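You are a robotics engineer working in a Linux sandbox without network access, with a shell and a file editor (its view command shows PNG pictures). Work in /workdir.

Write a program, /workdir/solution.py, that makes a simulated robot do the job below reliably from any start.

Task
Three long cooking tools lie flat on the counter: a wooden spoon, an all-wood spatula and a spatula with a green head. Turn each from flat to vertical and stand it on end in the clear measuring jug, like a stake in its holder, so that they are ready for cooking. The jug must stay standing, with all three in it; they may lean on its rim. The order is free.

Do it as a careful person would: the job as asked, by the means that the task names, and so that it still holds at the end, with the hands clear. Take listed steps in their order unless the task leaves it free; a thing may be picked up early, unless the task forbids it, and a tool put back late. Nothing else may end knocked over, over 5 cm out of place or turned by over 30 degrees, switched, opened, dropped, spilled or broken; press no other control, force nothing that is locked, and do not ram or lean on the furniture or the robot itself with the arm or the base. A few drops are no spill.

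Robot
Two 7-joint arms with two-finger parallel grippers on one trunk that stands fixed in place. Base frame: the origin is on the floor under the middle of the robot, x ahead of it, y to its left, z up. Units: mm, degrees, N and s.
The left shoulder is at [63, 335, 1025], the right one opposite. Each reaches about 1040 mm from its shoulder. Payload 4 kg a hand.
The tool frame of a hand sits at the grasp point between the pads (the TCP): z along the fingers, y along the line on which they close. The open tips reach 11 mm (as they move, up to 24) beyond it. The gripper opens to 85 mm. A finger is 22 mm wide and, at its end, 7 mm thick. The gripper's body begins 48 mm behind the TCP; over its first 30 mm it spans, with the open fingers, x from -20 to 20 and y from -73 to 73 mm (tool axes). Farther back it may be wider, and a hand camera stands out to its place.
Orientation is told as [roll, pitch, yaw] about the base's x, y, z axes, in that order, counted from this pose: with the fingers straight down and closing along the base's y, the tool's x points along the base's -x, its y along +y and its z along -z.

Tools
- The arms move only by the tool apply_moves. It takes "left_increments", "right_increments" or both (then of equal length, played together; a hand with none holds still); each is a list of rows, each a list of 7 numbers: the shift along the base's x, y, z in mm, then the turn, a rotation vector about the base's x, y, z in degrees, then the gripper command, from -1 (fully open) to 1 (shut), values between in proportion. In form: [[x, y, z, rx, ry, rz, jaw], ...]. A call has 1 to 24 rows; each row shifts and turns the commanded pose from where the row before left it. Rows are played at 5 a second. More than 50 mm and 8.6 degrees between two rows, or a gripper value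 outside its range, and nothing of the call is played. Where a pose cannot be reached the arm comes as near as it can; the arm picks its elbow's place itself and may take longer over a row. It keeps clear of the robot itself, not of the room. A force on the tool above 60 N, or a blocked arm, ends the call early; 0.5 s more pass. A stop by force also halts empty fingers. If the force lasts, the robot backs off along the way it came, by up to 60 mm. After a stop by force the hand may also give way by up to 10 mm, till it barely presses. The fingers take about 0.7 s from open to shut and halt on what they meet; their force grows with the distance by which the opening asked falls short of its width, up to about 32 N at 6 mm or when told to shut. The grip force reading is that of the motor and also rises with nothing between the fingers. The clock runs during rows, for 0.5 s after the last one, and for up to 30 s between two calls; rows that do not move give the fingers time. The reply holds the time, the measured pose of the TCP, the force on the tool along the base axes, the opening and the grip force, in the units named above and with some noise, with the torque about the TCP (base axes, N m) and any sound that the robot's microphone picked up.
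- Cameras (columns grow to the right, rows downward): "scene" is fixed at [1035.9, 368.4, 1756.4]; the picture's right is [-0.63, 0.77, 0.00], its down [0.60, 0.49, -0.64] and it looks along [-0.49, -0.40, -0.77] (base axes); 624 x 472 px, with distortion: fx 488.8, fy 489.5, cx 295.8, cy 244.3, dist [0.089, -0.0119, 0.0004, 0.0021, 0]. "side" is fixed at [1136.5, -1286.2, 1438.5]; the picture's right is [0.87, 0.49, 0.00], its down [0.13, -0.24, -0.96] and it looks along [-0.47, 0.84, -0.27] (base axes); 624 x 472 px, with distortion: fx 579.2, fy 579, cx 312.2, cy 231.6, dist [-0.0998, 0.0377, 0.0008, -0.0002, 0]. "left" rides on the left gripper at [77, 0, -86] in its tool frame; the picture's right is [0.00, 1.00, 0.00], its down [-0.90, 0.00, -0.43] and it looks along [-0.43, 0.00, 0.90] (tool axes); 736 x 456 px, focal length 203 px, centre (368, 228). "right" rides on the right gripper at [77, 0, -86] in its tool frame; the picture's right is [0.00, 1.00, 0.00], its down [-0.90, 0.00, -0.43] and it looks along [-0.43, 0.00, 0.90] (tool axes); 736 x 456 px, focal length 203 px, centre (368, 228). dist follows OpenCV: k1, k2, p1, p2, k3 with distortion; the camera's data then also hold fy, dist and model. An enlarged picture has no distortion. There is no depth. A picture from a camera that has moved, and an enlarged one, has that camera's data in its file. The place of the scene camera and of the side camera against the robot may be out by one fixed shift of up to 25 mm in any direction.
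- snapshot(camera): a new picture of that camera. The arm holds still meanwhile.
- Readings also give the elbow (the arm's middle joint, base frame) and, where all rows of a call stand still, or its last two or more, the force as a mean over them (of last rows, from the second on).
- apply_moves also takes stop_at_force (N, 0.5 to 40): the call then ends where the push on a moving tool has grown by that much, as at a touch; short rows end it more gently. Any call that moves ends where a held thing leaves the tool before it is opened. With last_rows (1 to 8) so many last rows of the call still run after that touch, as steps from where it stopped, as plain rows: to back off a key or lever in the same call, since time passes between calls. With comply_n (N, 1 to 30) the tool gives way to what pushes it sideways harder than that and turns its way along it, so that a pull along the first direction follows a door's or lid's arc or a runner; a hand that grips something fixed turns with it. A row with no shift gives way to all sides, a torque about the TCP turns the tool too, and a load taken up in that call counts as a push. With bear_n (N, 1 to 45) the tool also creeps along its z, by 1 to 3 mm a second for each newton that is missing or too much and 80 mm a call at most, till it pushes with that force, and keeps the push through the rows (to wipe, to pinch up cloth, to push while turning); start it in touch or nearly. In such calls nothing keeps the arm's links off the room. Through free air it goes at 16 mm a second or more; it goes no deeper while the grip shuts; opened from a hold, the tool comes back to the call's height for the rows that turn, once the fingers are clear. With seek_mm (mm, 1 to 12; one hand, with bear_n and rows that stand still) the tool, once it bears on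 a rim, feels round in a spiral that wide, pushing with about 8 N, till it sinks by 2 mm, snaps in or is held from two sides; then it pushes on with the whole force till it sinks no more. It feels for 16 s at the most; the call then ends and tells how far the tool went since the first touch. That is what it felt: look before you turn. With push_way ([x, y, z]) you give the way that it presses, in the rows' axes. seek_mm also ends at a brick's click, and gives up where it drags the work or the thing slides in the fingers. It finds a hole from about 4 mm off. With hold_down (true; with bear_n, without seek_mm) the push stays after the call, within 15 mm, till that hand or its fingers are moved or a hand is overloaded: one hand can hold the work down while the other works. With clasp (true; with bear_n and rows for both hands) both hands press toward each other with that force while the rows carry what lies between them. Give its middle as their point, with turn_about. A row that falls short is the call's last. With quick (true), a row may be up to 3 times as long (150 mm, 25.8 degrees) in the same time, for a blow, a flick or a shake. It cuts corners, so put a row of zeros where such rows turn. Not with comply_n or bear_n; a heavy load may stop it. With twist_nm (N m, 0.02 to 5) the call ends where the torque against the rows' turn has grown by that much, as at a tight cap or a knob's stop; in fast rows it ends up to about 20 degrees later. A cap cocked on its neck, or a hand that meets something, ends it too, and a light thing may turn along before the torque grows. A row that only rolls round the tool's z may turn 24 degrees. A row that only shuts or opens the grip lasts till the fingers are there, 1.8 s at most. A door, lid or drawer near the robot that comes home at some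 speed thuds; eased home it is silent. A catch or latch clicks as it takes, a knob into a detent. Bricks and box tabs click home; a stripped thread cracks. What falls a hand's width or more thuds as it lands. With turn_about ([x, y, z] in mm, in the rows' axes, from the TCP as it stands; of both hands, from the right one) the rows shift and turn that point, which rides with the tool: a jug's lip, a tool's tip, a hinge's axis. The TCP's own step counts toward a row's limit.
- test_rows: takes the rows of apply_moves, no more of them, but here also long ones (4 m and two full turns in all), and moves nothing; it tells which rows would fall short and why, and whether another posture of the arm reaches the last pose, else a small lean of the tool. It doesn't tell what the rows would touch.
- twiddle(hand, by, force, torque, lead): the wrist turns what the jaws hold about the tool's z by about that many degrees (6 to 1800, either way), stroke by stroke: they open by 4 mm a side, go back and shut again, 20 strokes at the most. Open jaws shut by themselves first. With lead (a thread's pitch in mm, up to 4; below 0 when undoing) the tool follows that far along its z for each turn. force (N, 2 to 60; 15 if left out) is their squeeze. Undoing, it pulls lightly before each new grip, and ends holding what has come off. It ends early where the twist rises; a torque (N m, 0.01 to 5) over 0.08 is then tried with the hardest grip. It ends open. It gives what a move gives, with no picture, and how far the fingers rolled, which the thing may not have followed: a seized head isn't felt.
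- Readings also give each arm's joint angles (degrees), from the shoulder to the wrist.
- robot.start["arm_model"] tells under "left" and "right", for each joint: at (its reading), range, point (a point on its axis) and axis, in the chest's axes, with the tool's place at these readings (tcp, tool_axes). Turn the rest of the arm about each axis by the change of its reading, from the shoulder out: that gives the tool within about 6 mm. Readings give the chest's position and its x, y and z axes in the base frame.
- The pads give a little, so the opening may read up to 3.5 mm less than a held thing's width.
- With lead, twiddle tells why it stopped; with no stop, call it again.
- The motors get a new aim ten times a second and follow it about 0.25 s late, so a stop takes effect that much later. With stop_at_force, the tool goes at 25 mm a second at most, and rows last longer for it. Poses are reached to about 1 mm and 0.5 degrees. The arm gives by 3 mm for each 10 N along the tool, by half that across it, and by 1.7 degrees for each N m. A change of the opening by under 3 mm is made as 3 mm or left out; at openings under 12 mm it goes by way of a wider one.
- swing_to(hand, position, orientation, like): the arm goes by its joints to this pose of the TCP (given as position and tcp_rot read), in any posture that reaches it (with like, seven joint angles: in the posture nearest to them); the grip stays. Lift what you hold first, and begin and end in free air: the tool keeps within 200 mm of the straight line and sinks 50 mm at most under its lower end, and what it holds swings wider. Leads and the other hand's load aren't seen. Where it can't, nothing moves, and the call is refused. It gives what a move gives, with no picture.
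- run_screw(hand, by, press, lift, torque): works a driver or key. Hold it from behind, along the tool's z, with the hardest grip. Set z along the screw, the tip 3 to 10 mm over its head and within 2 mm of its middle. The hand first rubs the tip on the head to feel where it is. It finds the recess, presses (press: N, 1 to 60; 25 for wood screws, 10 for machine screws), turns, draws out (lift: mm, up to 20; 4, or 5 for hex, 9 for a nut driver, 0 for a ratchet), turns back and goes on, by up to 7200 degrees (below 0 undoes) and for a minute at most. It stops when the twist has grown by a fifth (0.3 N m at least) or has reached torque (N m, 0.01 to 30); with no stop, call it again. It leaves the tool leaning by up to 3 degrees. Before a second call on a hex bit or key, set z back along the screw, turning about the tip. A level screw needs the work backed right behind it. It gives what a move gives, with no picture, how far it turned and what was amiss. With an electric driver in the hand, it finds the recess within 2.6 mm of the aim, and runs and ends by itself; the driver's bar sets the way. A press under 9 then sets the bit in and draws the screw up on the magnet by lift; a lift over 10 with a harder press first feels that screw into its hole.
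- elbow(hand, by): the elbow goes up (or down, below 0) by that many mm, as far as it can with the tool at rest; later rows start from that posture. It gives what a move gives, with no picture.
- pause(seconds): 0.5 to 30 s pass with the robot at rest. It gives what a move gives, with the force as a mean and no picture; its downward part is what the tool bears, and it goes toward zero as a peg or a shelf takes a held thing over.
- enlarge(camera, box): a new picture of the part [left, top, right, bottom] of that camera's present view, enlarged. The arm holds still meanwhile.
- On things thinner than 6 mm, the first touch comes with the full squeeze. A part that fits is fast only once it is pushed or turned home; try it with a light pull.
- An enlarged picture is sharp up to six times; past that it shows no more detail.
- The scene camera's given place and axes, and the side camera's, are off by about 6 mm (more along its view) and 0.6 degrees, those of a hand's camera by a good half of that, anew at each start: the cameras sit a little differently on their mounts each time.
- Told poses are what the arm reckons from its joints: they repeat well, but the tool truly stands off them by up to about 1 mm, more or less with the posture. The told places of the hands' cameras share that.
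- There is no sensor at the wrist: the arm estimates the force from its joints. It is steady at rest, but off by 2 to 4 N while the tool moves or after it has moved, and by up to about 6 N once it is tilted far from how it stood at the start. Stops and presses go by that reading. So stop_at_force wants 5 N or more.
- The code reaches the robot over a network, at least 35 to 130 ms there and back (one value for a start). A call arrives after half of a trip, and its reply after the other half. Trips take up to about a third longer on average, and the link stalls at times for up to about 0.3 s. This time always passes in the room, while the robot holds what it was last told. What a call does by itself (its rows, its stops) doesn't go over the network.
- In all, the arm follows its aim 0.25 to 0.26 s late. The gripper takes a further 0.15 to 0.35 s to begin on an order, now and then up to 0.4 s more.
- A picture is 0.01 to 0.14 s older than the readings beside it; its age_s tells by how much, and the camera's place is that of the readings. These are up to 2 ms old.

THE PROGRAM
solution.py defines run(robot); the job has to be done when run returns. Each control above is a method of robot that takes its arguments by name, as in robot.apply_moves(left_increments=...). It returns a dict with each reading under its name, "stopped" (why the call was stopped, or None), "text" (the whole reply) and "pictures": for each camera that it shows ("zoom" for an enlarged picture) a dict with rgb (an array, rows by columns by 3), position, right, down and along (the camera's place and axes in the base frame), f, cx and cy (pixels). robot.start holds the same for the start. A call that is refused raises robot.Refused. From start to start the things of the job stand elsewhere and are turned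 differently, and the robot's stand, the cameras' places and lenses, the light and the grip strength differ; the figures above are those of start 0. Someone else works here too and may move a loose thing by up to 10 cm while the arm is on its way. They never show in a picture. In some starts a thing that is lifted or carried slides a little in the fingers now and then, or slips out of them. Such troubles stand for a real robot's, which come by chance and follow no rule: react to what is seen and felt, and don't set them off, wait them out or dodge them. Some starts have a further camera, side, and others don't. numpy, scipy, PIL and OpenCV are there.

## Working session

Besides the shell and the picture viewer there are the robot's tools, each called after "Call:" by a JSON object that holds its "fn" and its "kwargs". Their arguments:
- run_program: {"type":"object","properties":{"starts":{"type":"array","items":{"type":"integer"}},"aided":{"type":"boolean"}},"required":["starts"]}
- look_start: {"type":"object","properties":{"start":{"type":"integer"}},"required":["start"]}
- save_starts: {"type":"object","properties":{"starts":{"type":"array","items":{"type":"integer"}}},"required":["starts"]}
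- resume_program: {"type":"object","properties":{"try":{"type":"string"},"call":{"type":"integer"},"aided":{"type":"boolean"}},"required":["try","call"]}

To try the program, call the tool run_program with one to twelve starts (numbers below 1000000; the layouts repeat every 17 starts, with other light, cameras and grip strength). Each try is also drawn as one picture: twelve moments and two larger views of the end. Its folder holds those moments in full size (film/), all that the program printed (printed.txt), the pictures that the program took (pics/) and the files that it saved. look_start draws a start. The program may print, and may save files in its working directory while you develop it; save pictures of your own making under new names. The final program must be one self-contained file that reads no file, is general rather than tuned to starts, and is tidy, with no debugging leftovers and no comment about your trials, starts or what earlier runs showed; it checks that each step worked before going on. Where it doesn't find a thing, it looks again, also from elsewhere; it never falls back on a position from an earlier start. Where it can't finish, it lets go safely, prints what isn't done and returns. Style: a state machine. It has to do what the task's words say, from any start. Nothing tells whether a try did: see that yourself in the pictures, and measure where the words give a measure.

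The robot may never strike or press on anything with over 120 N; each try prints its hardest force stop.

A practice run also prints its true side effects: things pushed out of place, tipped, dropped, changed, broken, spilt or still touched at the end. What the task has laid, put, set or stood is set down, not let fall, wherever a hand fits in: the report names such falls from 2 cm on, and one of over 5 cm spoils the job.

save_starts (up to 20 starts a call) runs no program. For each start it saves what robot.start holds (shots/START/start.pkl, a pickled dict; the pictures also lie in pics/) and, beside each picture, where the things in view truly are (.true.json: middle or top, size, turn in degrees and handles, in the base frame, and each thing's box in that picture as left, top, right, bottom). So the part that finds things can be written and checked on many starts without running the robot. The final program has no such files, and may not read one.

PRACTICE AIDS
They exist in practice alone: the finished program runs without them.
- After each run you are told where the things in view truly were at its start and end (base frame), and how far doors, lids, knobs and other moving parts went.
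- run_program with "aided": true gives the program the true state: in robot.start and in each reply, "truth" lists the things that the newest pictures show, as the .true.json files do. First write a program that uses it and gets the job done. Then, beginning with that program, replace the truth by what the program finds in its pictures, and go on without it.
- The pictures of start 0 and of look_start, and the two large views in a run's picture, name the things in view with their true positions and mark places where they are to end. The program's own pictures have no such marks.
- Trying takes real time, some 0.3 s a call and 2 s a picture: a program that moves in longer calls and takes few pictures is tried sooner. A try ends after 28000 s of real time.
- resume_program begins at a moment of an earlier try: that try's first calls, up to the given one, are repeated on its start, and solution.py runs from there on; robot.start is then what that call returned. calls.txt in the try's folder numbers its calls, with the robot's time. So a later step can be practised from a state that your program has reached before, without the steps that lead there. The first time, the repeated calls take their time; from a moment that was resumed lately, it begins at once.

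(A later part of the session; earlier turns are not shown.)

View /workdir/runs/009_start19/film.png

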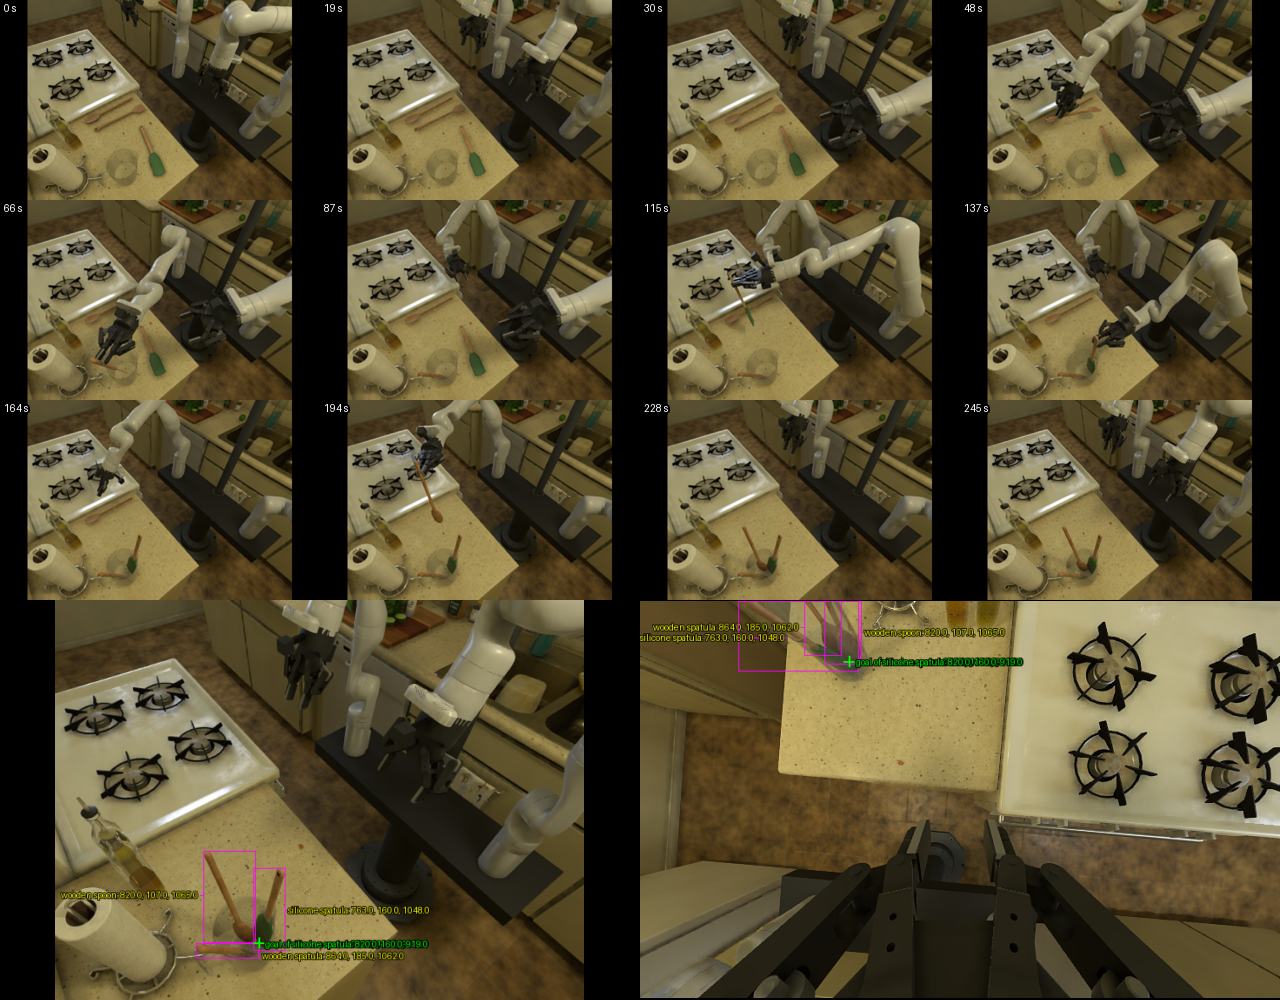

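```bash
cd /workdir && for d in runs/009_*; do echo "== $d: $(grep -c . $d/trace.txt)"; cat $d/printed.txt | cut -c1-140; done
```

```text
== runs/009_start18: 200
wooden spatula right a=-10 g=239 facing=60 lean=60 cost=2.6 
green spatula right a=20 g=240 facing=15 lean=-165 cost=0.3 
wooden spoon right a=20 g=258 facing=30 lean=-60 cost=1.4 
Setback in approach: the hand cannot get there
wooden spoon right a=10 g=254 facing=74 lean=-60 cost=2.3 
All three tools stand in the jug.
t 262.6
== runs/009_start19: 183
wooden spatula right a=-20 g=235 facing=30 lean=30 cost=4.7 
green spatula left a=-0 g=232 facing=0 lean=180 cost=1.5 
wooden spoon right a=10 g=254 facing=44 lean=-90 cost=3.3 
All three tools stand in the jug.
t 244.8
== runs/009_start20: 178
wooden spatula right a=-10 g=239 facing=75 lean=75 cost=1.2 
green spatula left a=20 g=240 facing=30 lean=-150 cost=0.8 
wooden spoon right a=30 g=262 facing=30 lean=-60 cost=1.9 
All three tools stand in the jug.
t 245.4
== runs/009_start21: 171
green spatula left a=20 g=240 facing=15 lean=15 cost=0.1 
wooden spatula right a=20 g=251 facing=60 lean=-120 cost=0.3 
wooden spoon right a=10 g=254 facing=45 lean=135 cost=1.0 
All three tools stand in the jug.
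t 225.2
== runs/009_start22: 174
green spatula left a=20 g=240 facing=15 lean=15 cost=0.1 
wooden spatula right a=10 g=247 facing=60 lean=-120 cost=0.2 
wooden spoon right a=30 g=262 facing=45 lean=135 cost=1.1 
Setback in aim: no way into the jug with this hold
Setback in lay_down: the hand cannot get there
Setback in lay_down: the hand cannot get there
Setback in lay_down: the hand cannot get there
Setback in lay_down: the hand cannot get there
Setback in lay_down: the hand cannot get there
Setback in lay_down: the hand cannot get there
Setback in lay_down: the hand cannot get there
Setback in lay_down: the hand cannot get there
Not standing in the jug: wooden spoon
t 200.2
== runs/009_start25: 409
green spatula left a=20 g=240 facing=0 lean=0 cost=1.5 
wooden spatula left a=20 g=251 facing=-30 lean=-30 cost=3.1 
Setback in carry: the tool slipped out of the fingers
wooden spatula left a=20 g=251 facing=-30 lean=-30 cost=4.5 
Setback in aim: no free way for the arm
wooden spatula left a=20 g=251 facing=-30 lean=-30 cost=5.1 
wooden spoon right a=30 g=262 facing=14 lean=-120 cost=13.1 
Setback in carry: the tool slipped out of the fingers
wooden spoon left a=30 g=262 facing=14 lean=-120 cost=12.5 
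Setback in grasp: the fingers shut to 0 mm, which is no handle
wooden spoon right a=20 g=258 facing=14 lean=-120 cost=13.3 
Setback in grasp: the fingers shut to 0 mm, which is no handle
wooden spoon left a=20 g=258 facing=14 lean=-120 cost=13.7 
Setback in grasp: the fingers shut to 0 mm, which is no handle
wooden spoon right a=10 g=254 facing=14 lean=-120 cost=14.0 
Setback in grasp: the fingers shut to 0 mm, which is no handle
wooden spoon left a=10 g=254 facing=14 lean=-120 cost=14.9 
All three tools stand in the jug.
t 611.9
== runs/009_start26: 221
green spatula left a=20 g=240 facing=30 lean=30 cost=0.1 
wooden spoon right a=10 g=254 facing=15 lean=-75 cost=0.9 
wooden spatula left a=-20 g=137 facing=-180 lean=-95 cost=3.0 TURN
wooden spatula right a=20 g=251 facing=15 lean=-165 cost=4.0 
All three tools stand in the jug.
t 301.9
== runs/009_start28: 173
green spatula left a=10 g=219 facing=0 lean=0 cost=2.0 
wooden spatula right a=20 g=251 facing=45 lean=-135 cost=0.3 
wooden spoon right a=10 g=254 facing=30 lean=120 cost=2.0 
All three tools stand in the jug.
t 217.1
== runs/009_start30: 214
wooden spatula left a=20 g=251 facing=0 lean=0 cost=1.1 
wooden spoon right a=10 g=254 facing=59 lean=-75 cost=0.8 
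green spatula left a=-28 g=149 facing=-180 lean=-94 cost=2.4 TURN
green spatula right a=20 g=240 facing=60 lean=-120 cost=17.7 
All three tools stand in the jug.
t 290.6
== runs/009_start31: 169
green spatula left a=10 g=236 facing=0 lean=0 cost=0.3 
wooden spatula right a=-0 g=243 facing=45 lean=45 cost=15.8 
wooden spoon right a=20 g=258 facing=30 lean=-60 cost=2.3 
All three tools stand in the jug.
t 221.2
== runs/009_start32: 235
green spatula right a=-10 g=121 facing=-180 lean=109 cost=1.7 TURN
green spatula left a=20 g=240 facing=15 lean=15 cost=0.5 
wooden spatula right a=-10 g=216 facing=60 lean=-120 cost=4.6 
wooden spoon right a=-10 g=246 facing=30 lean=120 cost=2.0 
All three tools stand in the jug.
t 318.1
== runs/009_start33: 256
green spatula left a=20 g=240 facing=-15 lean=-15 cost=0.1 
wooden spatula right a=-10 g=216 facing=30 lean=-150 cost=3.7 
Setback in grasp: the hand fell short of its goal
wooden spoon right a=20 g=258 facing=15 lean=105 cost=1.3 
wooden spatula left a=-28 g=134 facing=-180 lean=-87 cost=1.5 TURN
wooden spatula right a=20 g=251 facing=75 lean=-105 cost=7.1 
All three tools stand in the jug.
t 348.3
```

```bash
cd /workdir && grep -n -B14 -A6 "SETBACK no way into" runs/009_start22/trace.txt | cut -c1-170; echo; grep -n -B8 -A8 "SETBACK the hand fell" runs/009_start33/trace.txt | cut -c1-200; echo; grep -n -B4 -A4 "SETBACK no free" runs/009_start25/trace.txt | cut -c1-170;  grep -n -B2 -A2 "SETBACK the hand cannot" runs/009_start18/trace.txt | cut -c1-170
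```

```text
127-      apply_moves right 177.9 [ 580. -170.  962.] [ 19.  21.  -6. 106.  31.  28. 131.] off 1 F [-2.0, -1.8, -0.6] w 33.2  
128-      apply_moves right 181.4 [ 580. -170.  940.] [ 20.  23.  -4. 108.  34.  25. 128.] off 15 F [-1.3, 0.8, 0.8] w 33.2 stopped in row 15 (right hand): the force on t
129-      apply_moves right 182.2 [ 580. -170.  942.] [ 20.  22.  -4. 108.  33.  25. 128.] off 1 F [-1.9, 0.6, 0.4] w 33.2  
130-      pic 26 {'camera': 'right', 'box': [151, 122, 579, 336]}
131-      apply_moves right 183.6 [ 580. -170.  942.] [ 20.  22.  -5. 108.  33.  25. 129.] off 1 F [-2.3, 1.0, -0.5] w 12.2  
132-CARRY 183.6
133-      apply_moves right 185.6 [ 579. -171. 1032.] [ 14.  16. -12.  99.  24.  40. 140.] off 7 F [-0.4, 0.5, -0.9] w 12.2  
134-      swing_to right 188.7 [ 511.   12. 1092.] [ 27.  14. -16.  92.  15.  42.  93.] off 1.0 F [-0.5, 0.2, -0.7] w 12.2  
135-      swing_to right 190.8 [ 573.   31. 1151.] [32. 16. -9. 82. 16. 43. 66.] off 0.0 F [-0.8, 1.6, -1.2] w 12.2  
136-      swing_to right 194.0 [ 669.  102. 1339.] [33. 24. -2. 51. -1. 44. 19.] off 2.0 F [-1.3, 1.0, 0.2] w 12.2  
137-AIM 194.0
138-      pic 27 {'camera': 'left', 'box': [404, 0, 600, 191]}
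139-   held wooden spoon a 57.5 was 30.1 tip [-137.    0.  234.] was [-216.    0.  150.] c [-56.   1. 107.] h [-21.   1.  60.]
140-      pic 28 {'camera': 'left', 'box': [380, 176, 494, 298]}
141:  SETBACK no way into the jug with this hold
142-RECOVER 194.0
143-      apply_moves right 194.9 [ 669.  102. 1338.] [33. 24. -2. 51. -2. 44. 19.] off 1 F [-1.2, 0.7, 0.5] w 12.2  
144-LAY_DOWN 194.9
145-  SETBACK the hand cannot get there
146-RECOVER 194.9
147-      apply_moves right 195.7 [ 669.  102. 1338.] [33. 24. -2. 51. -2. 44. 19.] off 1 F [-1.1, 0.7, 0.5] w 12.2  

80-      apply_moves right 111.6 [ 720. -108.  961.] [ 19.  52.  -0.  41.   3.  77. -16.] off 1 F [0.0, 0.8, 2.0] w 33.1  
81-      apply_moves right 114.8 [ 721. -108.  944.] [ 19.  52.  -0.  44.   3.  74. -16.] off 15 F [0.0, 0.2, 2.3] w 33.1 stopped in row 13 (right hand): the force on the tool changed by as much as wa
82-      apply_moves right 115.5 [ 720. -108.  946.] [ 20.  52.  -0.  44.   3.  74. -16.] off 1 F [-0.3, 0.0, -0.2] w 33.4  
83-      pic 15 {'camera': 'right', 'box': [227, 41, 480, 456]}
84-      apply_moves right 117.1 [ 720. -108. 1035.] [ 20.  53.   0.  26.   3.  92. -15.] off 4 F [0.4, 0.5, -1.6] w 33.4  
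85-GRASP 117.1
86-      pic 16 {'camera': 'right', 'box': [252, 0, 412, 365]}
87-      apply_moves right 119.2 [ 748.  -93. 1013.] [ 20.  66.   1.   2.   2. 102. -16.] off 4 F [-1.0, 0.5, 0.7] w 33.4  
88:  SETBACK the hand fell short of its goal
89-RECOVER 119.2
90-      apply_moves right 120.5 [ 748.  -94. 1013.] [ 20.  66.   1.   2.   2. 102. -16.] off 1 F [-1.1, 0.6, 0.8] w 40.3  
91-      apply_moves right 121.6 [ 746.  -95. 1024.] [ 20.  65.   3.   2.   0. 103. -16.] off 1 F [-0.3, 0.3, -0.2] w 40.3  
92-SURVEY 121.6
93-      swing_to right 123.9 [ 633. -100. 1189.] [ 26.  34.   3.  36.   4.  94. -20.] off 1.0 F [0.4, -0.1, 0.1] w 40.3  
94-      swing_to right 126.1 [ 466. -153. 1260.] [ 32.   3.   1.  70.  11.  85. -25.] off 1.0 F [1.2, -0.1, -0.4] w 40.3  
95-      apply_moves left 127.5 [ 501.  223. 1248.] [ -4. -18.   1. 121. -72.  29.  81.] off 1 F [0.6, 2.9, 2.2] w 85.1  
96-      swing_to left 130.8 [ 459.  111. 1239.] [ 10.  -8.  -2.  96. -32.  57.  30.] off 3.0 F [0.9, 2.6, 1.5] w 85.1  

112-AIM 165.4
113-      pic 21 {'camera': 'right', 'box': [47, 0, 364, 278]}
114-   held wooden spatula a 30.5 was 20.1 tip [-212.    0.  144.] was [-228.    0.  107.] c [-84.   0.  68.] h [-30.  -0.  40.]
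115-      pic 22 {'camera': 'right', 'box': [237, 163, 346, 275]}
116:  SETBACK no free way for the arm
117-RECOVER 165.4
118-      apply_moves left 167.4 [ 765.   35. 1340.] [ 19.  29.   2.  41. -14.  52.  14.] off 1 F [0.1, -1.3, -1.4] w 12.5  
119-LAY_DOWN 167.4
120-      swing_to left 170.9 [ 636.  -54. 1177.] [30. 30. -7. 51.  4. 66. 49.] off 0.0 F [-0.9, 0.3, -1.9] w 12.2  
114-   wooden spoon right a=20 g=258 facing=30 lean=-60 cost=1.4 
115-APPROACH 146.7
116:  SETBACK the hand cannot get there
117-RECOVER 146.7
118-      apply_moves right 148.6 [ 461.  102. 1168.] [ 70.  17.  -4. 111. -79. -59.  52.] off 1 F [-0.1, -1.2, -0.5] w 40.0  
```

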